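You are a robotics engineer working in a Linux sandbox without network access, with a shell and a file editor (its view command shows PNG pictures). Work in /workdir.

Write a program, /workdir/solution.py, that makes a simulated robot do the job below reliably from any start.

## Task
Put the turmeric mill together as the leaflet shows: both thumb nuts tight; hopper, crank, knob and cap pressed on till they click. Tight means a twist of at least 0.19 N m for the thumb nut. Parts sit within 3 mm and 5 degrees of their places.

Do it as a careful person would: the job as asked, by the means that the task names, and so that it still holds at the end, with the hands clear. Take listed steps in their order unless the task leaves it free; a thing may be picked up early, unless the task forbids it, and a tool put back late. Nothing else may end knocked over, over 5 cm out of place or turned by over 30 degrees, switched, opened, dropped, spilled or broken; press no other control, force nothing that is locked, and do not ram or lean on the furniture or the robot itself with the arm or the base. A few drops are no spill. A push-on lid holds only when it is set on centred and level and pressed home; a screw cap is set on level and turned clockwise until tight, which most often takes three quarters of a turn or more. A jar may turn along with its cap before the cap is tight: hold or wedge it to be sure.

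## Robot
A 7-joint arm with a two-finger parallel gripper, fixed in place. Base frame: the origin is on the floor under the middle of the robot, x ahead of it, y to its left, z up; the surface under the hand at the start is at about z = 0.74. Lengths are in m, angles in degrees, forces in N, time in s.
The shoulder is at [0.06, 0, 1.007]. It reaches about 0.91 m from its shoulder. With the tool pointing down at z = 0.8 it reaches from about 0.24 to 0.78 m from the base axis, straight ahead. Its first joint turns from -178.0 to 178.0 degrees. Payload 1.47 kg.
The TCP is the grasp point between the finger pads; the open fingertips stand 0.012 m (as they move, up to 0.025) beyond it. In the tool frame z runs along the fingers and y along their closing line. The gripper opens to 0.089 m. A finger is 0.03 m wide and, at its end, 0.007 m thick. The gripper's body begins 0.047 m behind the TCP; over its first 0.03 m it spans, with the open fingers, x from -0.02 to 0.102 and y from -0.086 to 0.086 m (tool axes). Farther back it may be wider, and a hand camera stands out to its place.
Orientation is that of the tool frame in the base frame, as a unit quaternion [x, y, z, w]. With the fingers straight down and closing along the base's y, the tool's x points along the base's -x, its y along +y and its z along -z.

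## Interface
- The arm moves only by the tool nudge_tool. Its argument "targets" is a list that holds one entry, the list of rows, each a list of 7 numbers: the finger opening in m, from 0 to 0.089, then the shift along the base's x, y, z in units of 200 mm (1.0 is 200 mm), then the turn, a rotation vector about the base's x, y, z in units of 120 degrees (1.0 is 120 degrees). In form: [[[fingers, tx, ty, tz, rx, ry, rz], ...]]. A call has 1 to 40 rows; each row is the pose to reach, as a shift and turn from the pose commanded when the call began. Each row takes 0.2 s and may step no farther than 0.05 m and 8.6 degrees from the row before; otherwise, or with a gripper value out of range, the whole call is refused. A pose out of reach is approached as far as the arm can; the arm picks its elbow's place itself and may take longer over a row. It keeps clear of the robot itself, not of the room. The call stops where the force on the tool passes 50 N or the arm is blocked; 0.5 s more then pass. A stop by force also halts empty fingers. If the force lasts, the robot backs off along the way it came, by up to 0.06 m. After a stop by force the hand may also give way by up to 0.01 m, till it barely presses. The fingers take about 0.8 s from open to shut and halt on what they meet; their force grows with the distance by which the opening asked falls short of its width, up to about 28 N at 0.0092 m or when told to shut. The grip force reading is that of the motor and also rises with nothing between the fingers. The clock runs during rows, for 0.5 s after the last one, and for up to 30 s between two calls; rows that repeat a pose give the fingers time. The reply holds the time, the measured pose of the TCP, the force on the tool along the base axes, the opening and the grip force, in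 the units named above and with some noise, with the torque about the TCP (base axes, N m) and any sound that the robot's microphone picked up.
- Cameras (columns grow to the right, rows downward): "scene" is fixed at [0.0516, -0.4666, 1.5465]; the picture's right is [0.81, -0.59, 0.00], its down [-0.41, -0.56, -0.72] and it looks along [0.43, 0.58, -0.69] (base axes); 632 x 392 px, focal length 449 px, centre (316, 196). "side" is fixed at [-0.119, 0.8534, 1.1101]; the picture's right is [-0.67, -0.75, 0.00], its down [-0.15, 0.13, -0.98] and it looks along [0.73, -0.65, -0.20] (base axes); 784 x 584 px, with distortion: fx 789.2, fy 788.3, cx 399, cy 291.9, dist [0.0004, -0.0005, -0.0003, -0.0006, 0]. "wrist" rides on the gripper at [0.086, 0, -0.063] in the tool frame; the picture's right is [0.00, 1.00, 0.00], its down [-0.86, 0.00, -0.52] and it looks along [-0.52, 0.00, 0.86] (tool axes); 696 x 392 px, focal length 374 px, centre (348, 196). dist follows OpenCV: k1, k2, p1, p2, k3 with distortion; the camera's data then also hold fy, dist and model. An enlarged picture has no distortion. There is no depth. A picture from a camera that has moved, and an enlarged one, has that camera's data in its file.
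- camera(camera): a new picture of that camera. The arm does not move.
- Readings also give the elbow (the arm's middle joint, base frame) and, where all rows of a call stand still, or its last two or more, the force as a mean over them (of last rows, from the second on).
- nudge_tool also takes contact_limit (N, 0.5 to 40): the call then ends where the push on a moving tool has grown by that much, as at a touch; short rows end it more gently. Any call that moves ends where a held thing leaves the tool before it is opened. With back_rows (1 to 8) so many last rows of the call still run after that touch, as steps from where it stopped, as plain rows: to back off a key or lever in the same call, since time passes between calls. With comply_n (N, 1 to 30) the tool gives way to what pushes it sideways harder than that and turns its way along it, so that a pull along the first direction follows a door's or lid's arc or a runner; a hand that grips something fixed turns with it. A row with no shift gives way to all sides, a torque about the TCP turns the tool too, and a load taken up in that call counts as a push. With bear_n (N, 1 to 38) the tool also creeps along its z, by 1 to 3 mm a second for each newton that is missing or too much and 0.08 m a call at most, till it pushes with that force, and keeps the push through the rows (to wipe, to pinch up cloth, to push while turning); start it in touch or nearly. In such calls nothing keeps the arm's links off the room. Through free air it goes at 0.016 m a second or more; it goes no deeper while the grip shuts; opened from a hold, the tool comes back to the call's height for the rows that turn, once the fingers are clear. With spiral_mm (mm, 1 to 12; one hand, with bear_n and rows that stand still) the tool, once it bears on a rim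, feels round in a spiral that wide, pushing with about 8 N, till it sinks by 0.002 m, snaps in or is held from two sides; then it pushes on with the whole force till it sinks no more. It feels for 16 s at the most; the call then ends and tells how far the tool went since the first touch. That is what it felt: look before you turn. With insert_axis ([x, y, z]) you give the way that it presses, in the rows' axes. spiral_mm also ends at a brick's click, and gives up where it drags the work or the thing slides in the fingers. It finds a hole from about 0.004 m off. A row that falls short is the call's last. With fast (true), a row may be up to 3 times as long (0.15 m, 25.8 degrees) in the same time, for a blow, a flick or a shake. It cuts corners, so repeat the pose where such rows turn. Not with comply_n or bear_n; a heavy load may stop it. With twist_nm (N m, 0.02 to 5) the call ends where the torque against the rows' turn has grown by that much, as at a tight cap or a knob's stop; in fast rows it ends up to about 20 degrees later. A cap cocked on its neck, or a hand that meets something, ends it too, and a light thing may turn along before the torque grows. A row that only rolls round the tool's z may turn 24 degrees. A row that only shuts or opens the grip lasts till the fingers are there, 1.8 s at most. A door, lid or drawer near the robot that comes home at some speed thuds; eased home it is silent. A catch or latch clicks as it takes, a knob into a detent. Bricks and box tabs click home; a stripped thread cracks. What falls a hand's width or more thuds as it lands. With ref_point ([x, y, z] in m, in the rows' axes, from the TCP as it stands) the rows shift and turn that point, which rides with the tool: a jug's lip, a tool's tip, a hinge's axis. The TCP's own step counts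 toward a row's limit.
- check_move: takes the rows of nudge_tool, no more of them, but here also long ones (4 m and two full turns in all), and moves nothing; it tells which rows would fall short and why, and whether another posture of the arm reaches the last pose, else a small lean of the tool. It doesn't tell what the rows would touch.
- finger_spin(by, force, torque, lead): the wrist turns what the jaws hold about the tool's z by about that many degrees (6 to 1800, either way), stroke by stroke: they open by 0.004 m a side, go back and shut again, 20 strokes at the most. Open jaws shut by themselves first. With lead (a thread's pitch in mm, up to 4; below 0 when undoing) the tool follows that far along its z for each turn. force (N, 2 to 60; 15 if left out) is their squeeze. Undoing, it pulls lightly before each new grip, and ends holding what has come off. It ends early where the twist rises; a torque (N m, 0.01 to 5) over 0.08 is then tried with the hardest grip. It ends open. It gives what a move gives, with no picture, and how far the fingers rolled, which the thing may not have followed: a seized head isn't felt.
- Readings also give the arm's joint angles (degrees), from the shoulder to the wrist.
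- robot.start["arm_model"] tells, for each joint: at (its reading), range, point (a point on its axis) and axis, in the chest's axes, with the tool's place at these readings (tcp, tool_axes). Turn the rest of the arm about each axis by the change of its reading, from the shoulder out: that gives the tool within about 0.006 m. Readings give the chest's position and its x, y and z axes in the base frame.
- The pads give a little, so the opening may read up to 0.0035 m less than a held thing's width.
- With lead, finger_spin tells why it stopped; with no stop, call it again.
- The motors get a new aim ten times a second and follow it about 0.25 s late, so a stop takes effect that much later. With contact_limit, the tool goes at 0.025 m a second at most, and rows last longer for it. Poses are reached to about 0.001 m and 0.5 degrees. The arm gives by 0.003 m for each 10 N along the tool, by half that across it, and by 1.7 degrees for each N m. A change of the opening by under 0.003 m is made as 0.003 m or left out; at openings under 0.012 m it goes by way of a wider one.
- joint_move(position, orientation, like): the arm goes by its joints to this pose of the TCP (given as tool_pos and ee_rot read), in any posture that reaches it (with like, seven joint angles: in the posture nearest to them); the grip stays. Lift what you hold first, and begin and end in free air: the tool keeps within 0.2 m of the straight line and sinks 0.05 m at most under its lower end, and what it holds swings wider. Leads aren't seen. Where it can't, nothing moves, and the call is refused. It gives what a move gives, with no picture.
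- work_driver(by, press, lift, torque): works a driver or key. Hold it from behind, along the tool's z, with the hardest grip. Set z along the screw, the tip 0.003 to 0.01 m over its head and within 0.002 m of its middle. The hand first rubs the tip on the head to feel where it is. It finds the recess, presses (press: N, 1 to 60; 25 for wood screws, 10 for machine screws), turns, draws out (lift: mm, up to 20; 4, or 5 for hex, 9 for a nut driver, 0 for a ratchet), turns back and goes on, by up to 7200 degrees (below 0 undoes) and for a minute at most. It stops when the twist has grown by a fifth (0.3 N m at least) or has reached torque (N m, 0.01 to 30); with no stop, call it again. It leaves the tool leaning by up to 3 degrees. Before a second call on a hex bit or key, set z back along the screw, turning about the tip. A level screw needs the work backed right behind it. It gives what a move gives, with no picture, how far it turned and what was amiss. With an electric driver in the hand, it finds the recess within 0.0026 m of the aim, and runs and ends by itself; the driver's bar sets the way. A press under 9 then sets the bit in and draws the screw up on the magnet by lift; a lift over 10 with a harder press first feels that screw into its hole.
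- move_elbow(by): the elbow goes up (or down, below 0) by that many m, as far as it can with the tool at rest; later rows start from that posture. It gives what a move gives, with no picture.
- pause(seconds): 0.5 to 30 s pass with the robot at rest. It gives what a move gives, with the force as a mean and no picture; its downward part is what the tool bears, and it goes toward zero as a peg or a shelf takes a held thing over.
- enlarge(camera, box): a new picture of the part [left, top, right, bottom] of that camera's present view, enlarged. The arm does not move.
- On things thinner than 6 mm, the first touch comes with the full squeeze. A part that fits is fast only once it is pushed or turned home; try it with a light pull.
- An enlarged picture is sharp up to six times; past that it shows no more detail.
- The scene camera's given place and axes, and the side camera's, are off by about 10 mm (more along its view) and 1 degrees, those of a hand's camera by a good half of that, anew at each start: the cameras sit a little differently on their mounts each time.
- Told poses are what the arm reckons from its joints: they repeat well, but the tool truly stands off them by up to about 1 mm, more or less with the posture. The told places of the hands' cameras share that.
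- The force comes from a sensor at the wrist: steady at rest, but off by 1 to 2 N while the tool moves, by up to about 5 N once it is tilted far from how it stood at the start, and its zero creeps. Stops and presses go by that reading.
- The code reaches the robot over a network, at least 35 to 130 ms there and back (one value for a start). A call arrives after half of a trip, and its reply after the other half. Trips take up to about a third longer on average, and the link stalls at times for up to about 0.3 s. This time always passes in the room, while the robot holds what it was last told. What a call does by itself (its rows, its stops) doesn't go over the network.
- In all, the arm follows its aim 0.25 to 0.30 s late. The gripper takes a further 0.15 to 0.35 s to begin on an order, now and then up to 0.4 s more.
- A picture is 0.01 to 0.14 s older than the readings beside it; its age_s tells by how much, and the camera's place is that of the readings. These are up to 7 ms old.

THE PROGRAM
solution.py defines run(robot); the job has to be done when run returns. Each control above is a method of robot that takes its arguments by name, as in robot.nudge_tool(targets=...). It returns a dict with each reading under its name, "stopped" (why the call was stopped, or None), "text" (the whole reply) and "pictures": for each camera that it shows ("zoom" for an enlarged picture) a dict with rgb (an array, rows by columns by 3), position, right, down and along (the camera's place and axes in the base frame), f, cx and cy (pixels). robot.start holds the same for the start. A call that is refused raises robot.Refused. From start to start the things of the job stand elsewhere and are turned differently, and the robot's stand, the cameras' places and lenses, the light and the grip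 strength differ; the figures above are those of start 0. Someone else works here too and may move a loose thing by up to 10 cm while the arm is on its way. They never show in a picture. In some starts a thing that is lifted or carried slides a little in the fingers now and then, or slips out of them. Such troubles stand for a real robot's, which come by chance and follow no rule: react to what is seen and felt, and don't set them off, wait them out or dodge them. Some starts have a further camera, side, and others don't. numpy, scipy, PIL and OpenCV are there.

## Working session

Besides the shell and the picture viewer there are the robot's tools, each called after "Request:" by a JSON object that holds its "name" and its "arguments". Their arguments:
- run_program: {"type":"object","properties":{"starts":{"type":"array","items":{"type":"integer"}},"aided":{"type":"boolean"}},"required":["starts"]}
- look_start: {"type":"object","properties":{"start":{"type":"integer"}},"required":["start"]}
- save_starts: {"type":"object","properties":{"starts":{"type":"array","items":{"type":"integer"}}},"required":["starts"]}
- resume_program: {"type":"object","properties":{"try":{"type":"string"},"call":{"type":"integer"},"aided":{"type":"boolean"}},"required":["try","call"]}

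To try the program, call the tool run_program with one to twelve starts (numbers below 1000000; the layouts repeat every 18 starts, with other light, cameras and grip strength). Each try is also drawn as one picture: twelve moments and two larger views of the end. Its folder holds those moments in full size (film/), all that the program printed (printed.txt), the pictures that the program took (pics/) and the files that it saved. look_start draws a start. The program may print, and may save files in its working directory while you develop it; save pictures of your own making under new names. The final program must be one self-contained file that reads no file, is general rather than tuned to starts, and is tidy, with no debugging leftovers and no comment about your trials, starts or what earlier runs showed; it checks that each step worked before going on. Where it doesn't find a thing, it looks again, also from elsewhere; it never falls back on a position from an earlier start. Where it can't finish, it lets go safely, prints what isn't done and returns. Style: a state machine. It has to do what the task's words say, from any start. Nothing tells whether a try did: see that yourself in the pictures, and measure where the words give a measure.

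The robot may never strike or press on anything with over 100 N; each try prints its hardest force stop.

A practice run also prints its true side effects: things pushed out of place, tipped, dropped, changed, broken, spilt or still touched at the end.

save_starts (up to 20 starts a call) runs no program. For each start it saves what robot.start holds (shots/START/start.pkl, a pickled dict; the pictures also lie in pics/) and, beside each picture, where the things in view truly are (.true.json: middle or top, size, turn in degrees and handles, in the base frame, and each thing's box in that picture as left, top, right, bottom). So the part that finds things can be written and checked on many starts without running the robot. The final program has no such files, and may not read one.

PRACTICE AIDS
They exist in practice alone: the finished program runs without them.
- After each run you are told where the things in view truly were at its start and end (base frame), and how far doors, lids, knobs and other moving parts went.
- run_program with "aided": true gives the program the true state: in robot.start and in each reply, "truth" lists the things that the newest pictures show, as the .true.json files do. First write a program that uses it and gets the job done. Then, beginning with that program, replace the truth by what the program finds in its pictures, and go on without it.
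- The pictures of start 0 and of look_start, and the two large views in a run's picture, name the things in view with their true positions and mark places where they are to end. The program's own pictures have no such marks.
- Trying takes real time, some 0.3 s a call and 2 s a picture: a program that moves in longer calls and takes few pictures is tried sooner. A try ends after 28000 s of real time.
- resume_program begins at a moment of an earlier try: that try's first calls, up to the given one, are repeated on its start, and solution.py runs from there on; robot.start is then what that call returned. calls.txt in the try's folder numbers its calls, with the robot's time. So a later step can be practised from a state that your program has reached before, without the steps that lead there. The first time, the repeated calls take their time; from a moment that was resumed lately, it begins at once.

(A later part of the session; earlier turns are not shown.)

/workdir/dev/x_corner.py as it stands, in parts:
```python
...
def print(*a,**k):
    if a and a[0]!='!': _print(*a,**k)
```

View /tmp/sheet0.png

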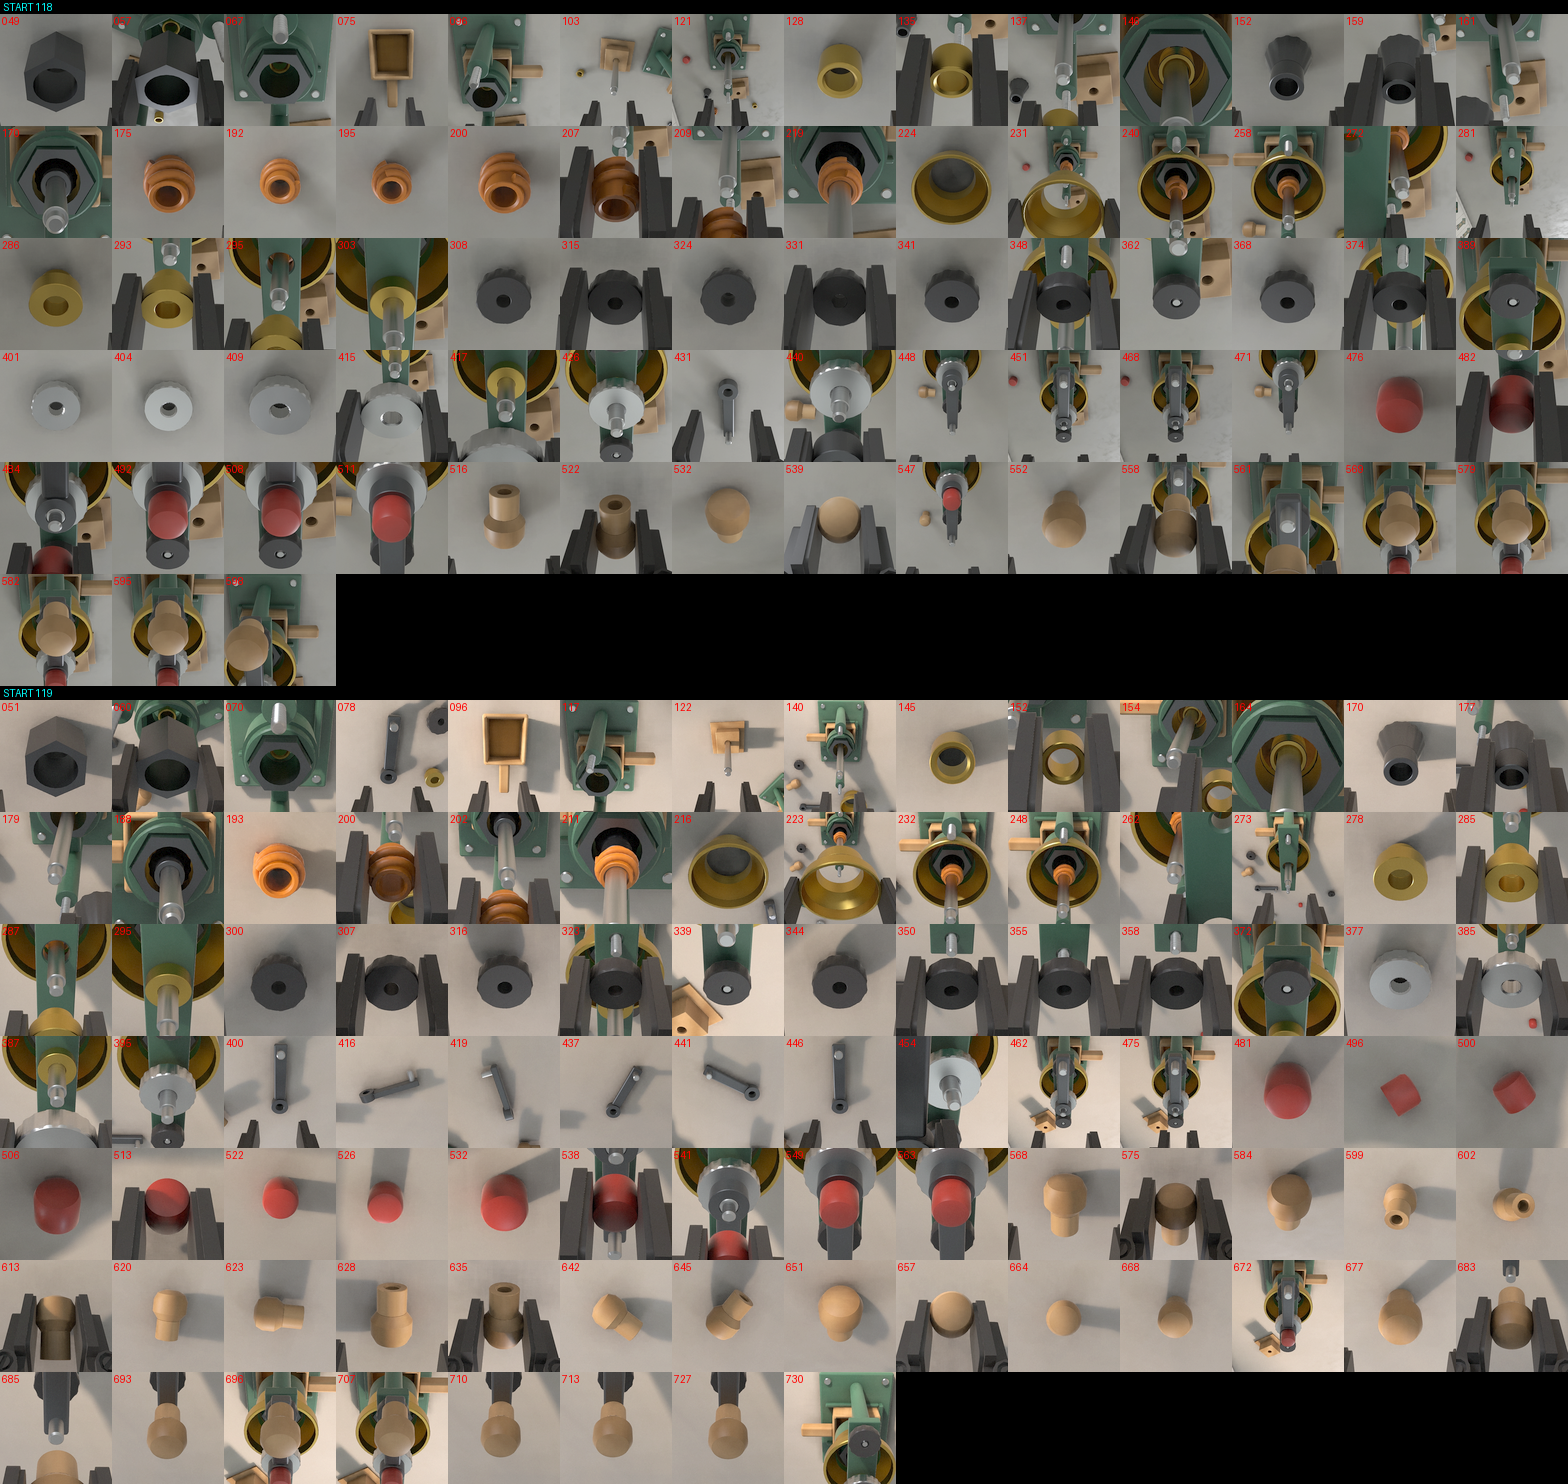

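View /tmp/sheet1.png

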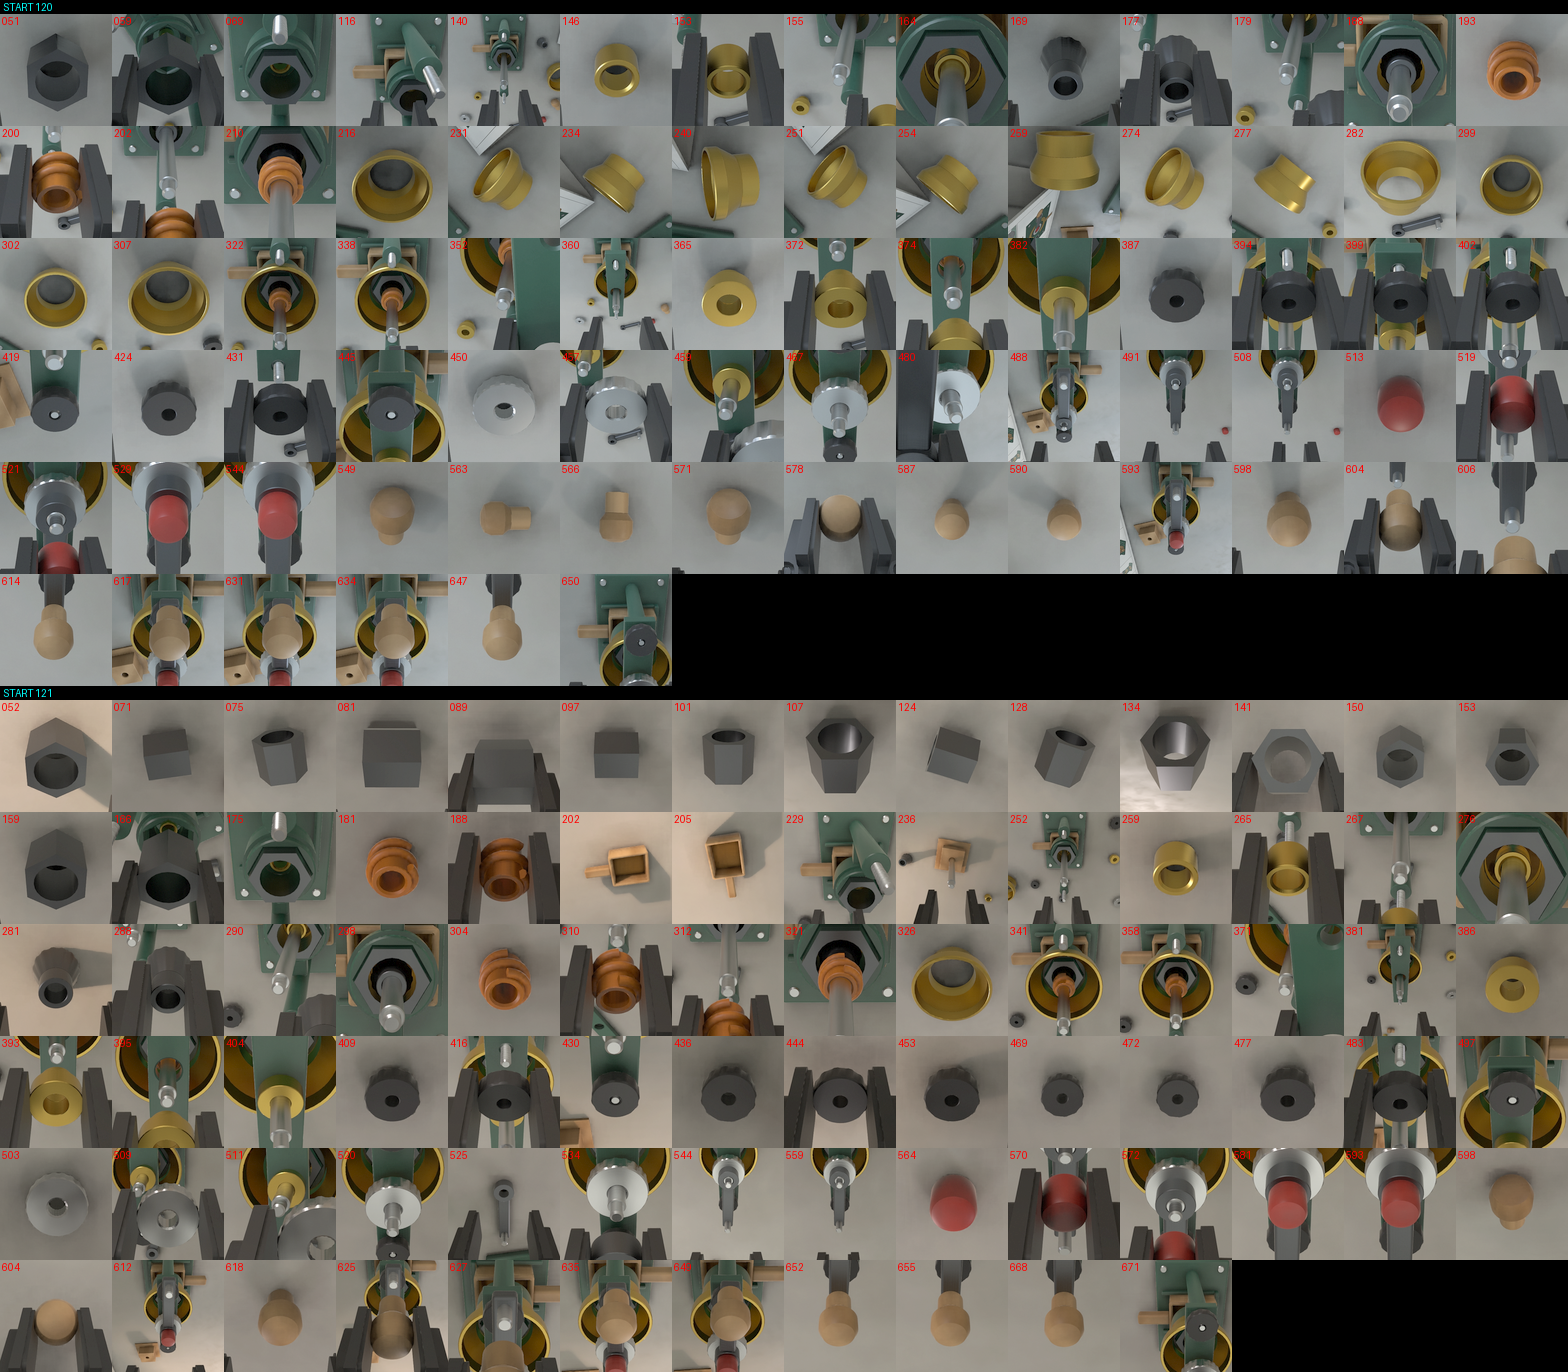

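View /tmp/sheet2.png

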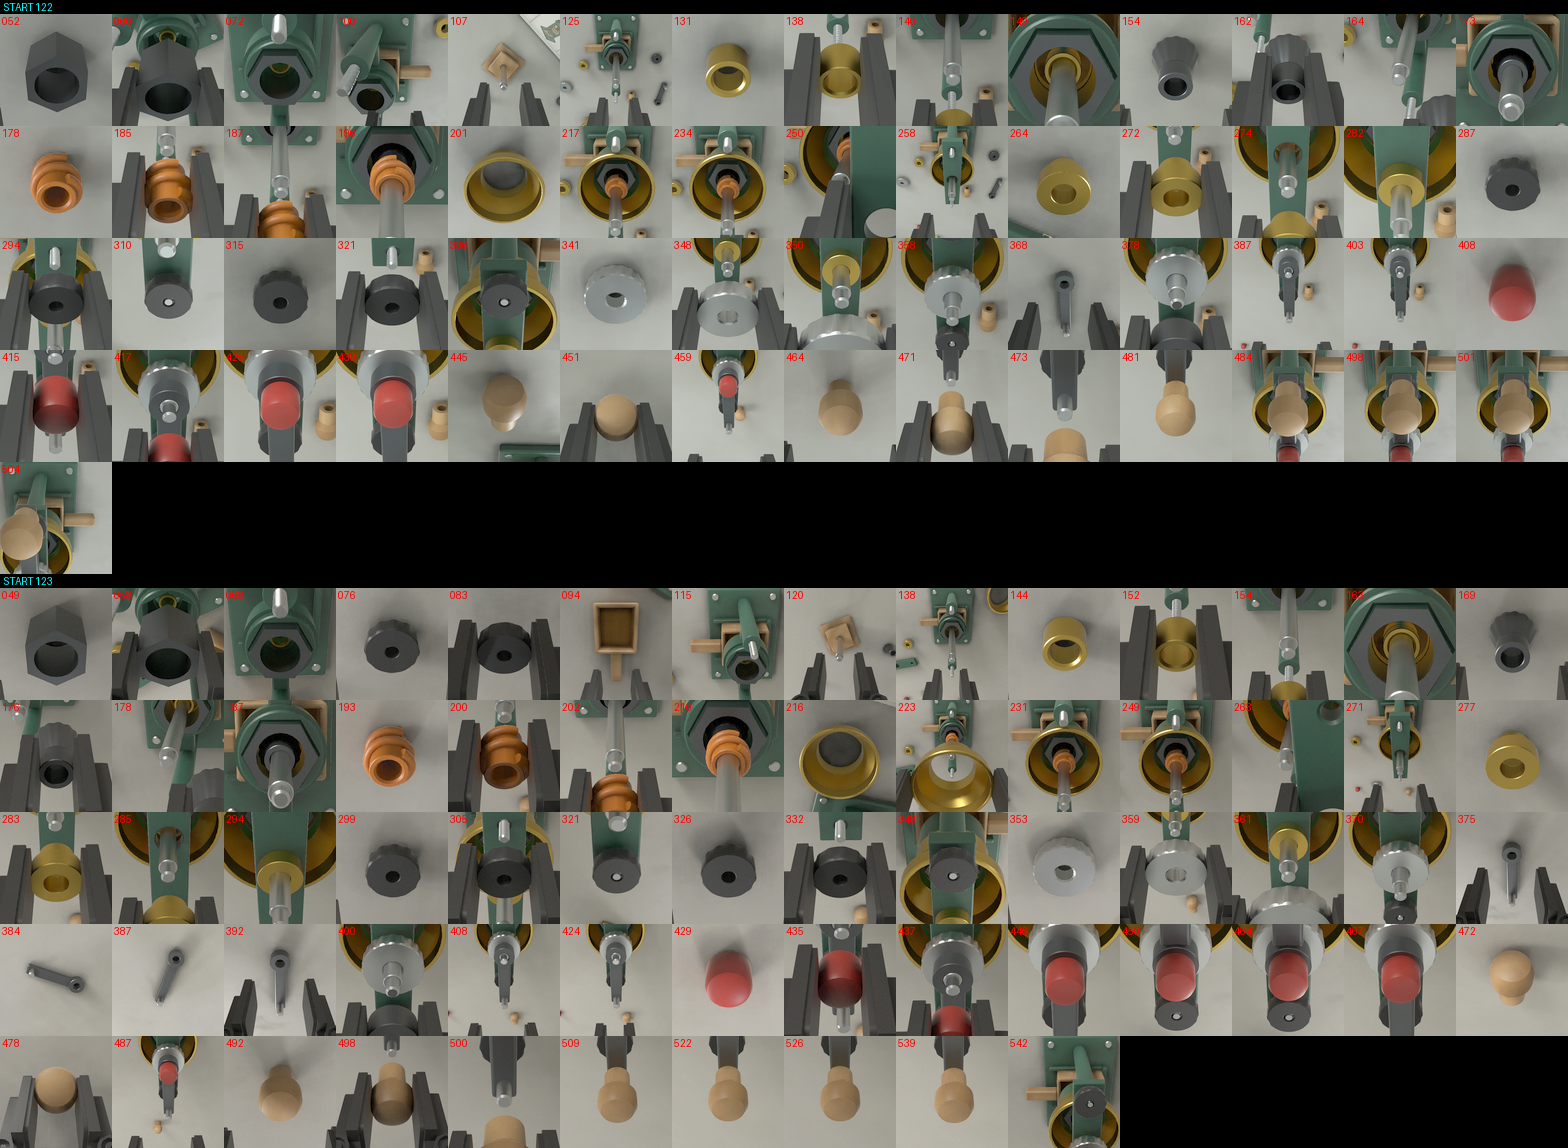

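View /tmp/sheet3.png

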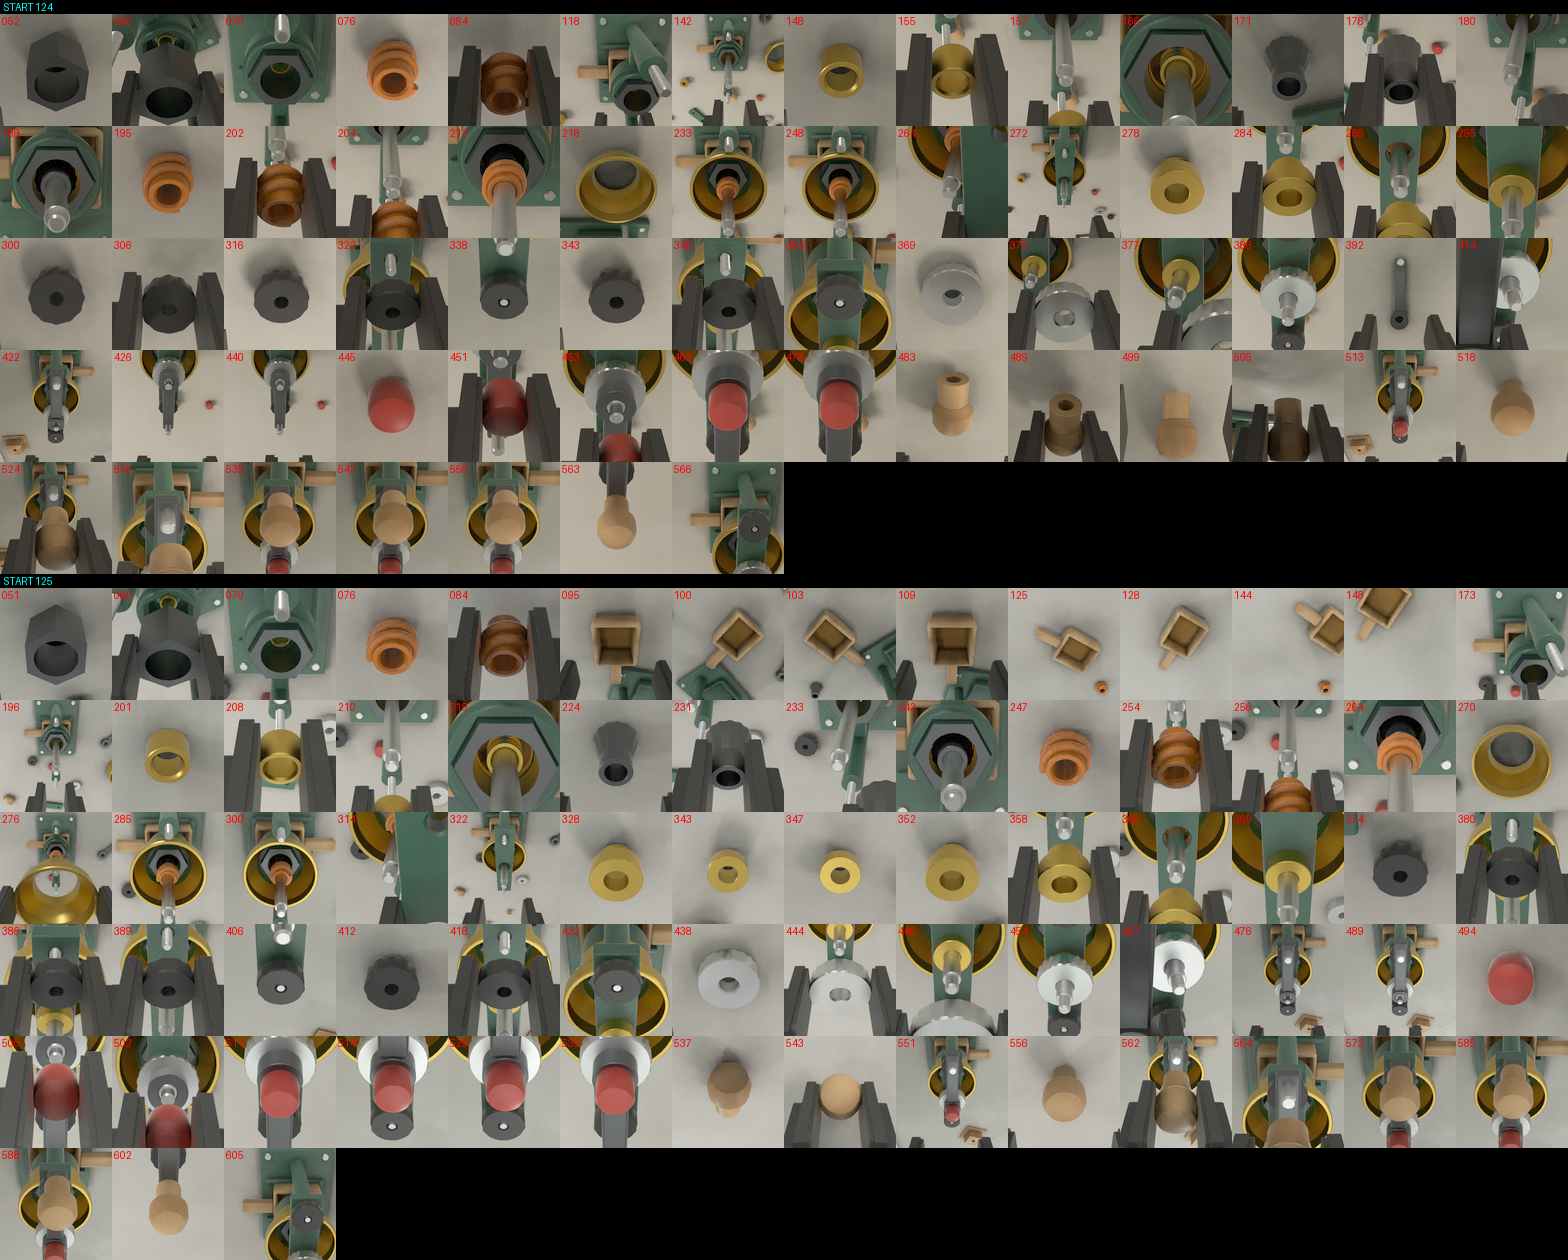

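View /tmp/sheet4.png

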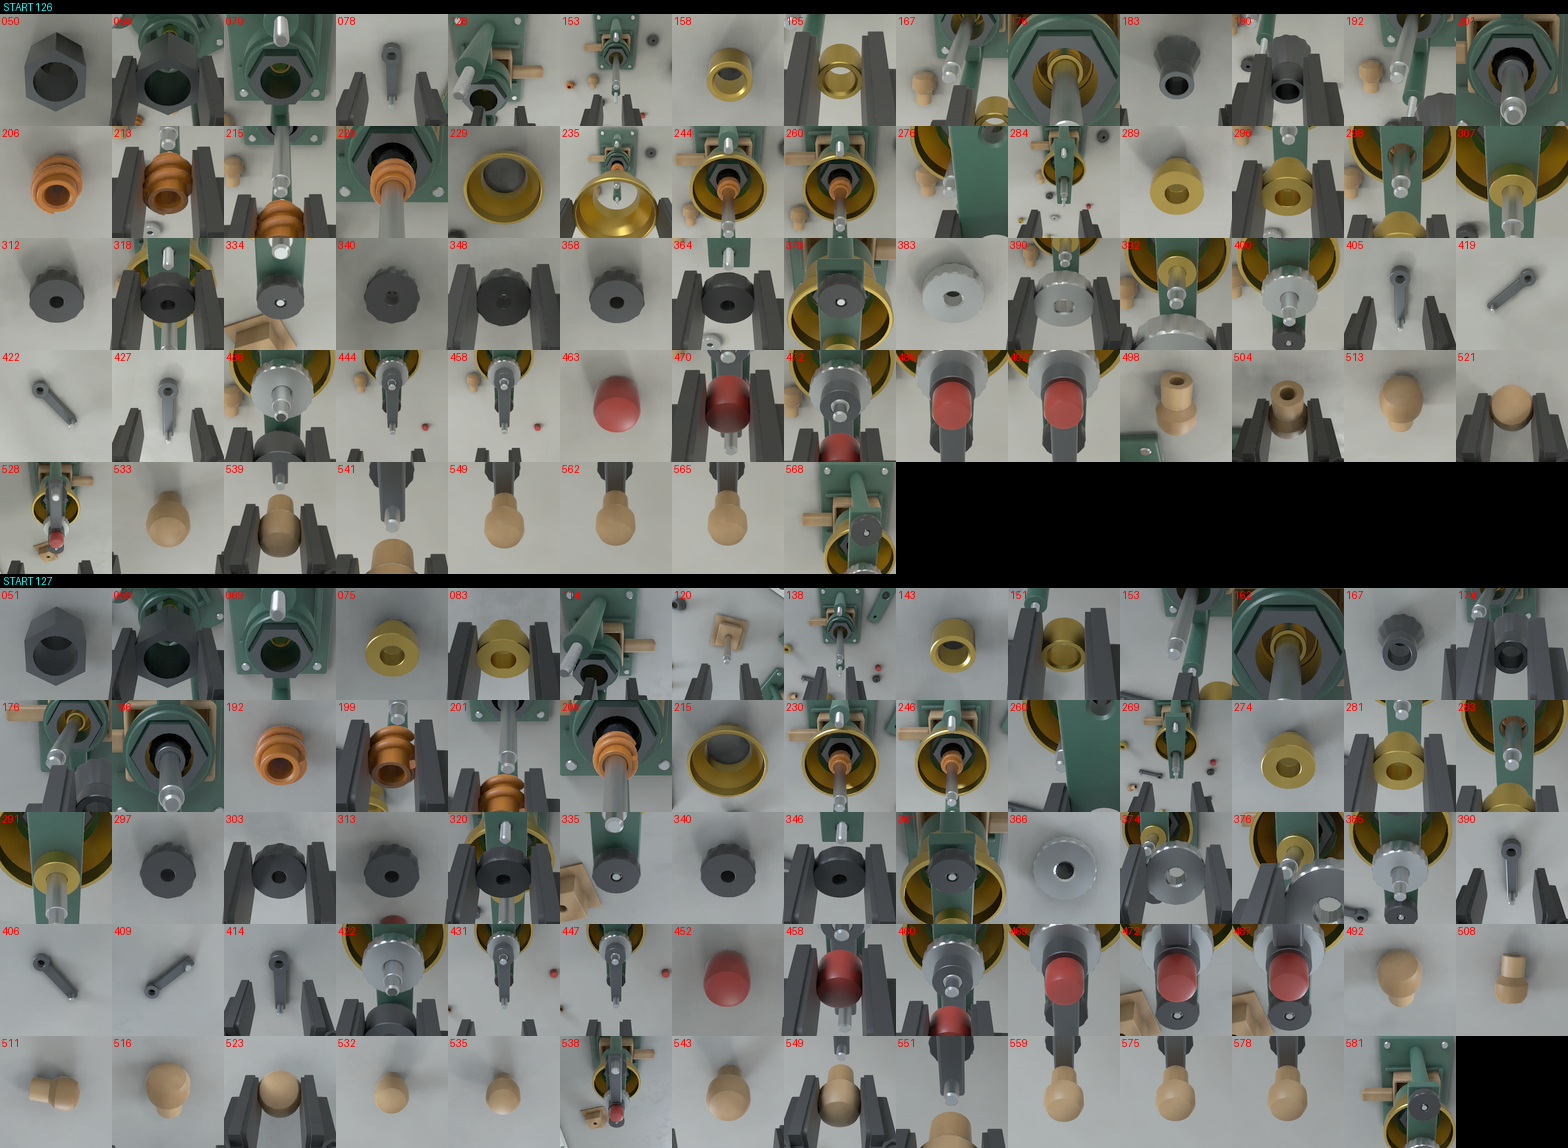

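View /tmp/sheet5.png

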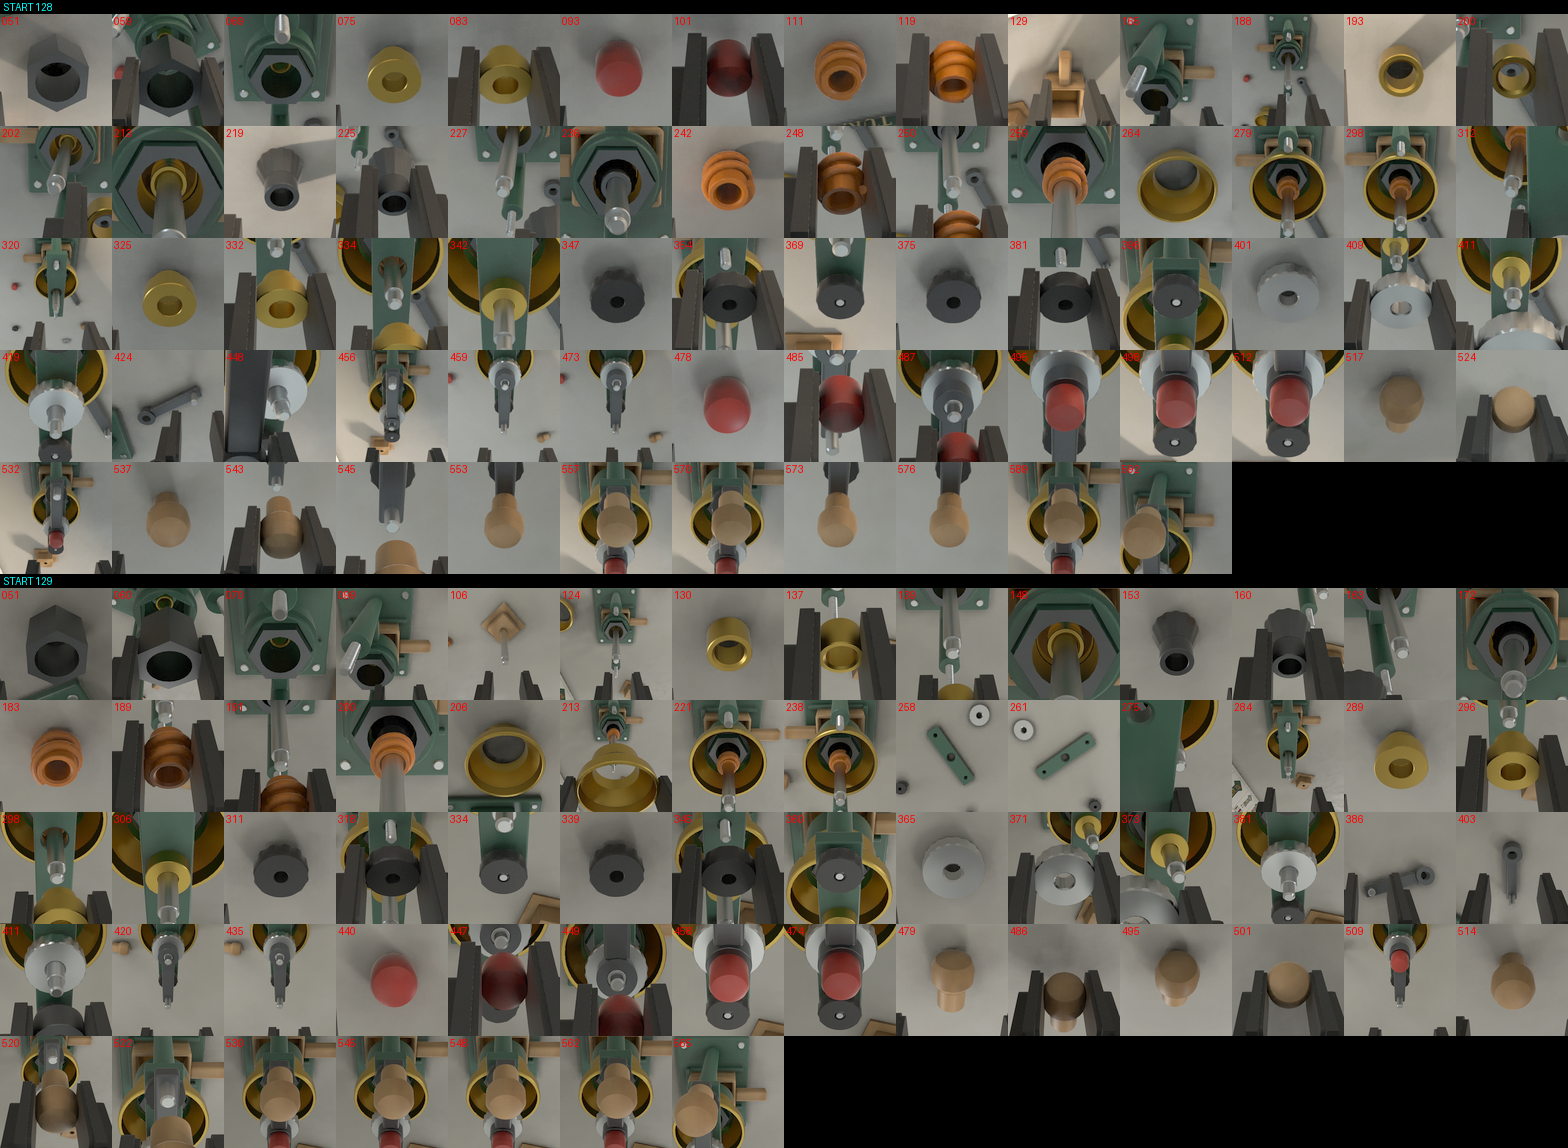

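```bash
cd /workdir && grep -h "finger" runs/080_start11[37]/log.txt | grep -v "slipped" | cut -c1-220 | head -8; grep -rhoE "[^\"']*twist[^\"']*" runs/0[0-3]*/printed.txt runs/0[0-3]*/log.txt 2>/dev/null | awk '{ if (length($0)>150) print }' | cut -c1-420 | sort | uniq -c | sort -rn | head -4; cmp solution.py runs/081_start129/solution.py && echo "solution.py is the file that ran"
```

```text
   #326 finger t 591.3 [-49.9   0.4 146.7] F [0.2 0.7 0.1] w 38.4  {'fingers rolled': 1140.0}
   #327 finger t 653.0 [-49.6  -0.3 144.5] F [ 0.4  0.3 -0.1] w 38.8  {'fingers rolled': 900.0}
   #328 finger t 678.7 [-50.2  -0.1 144.2] F [ 0.6  0.5 -0.2] w 37.2 the twist at the wrist rose to the torque asked for {'fingers rolled': 147.0}
   #350 finger t 769.5 [ 50.1  -0.5 147.3] F [0.4 0.3 0.4] w 37.2  {'fingers rolled': 980.0}
   #351 finger t 831.4 [ 50.4  -0.3 145.2] F [0.3 0.6 0.6] w 37.2  {'fingers rolled': 920.0}
   #352 finger t 867.6 [ 50.4  -0.1 144.9] F [0.4 0.5 0.4] w 36.4 the twist at the wrist rose to the torque asked for {'fingers rolled': 279.0}
   #417 finger t 744.9 [-49.9  -0.  147. ] F [-0.2  0.6  0.8] w 37.1  {'fingers rolled': 1140.0}
   #418 finger t 806.8 [-50.1  -0.  144.9] F [0.  0.4 0.5] w 37.1  {'fingers rolled': 900.0}
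solution.py is the file that ran
```

```bash
cd /workdir && cmp solution.py dev/solution_081_clean.py && echo identical && python3 -c "import ast;ast.parse(open('solution.py').read());print('parses')" && wc -l solution.py && grep -nE "open\(|pickle|truth|imwrite|np\.load|np\.save" solution.py | head
```

```text
identical
parses
2620 solution.py
```

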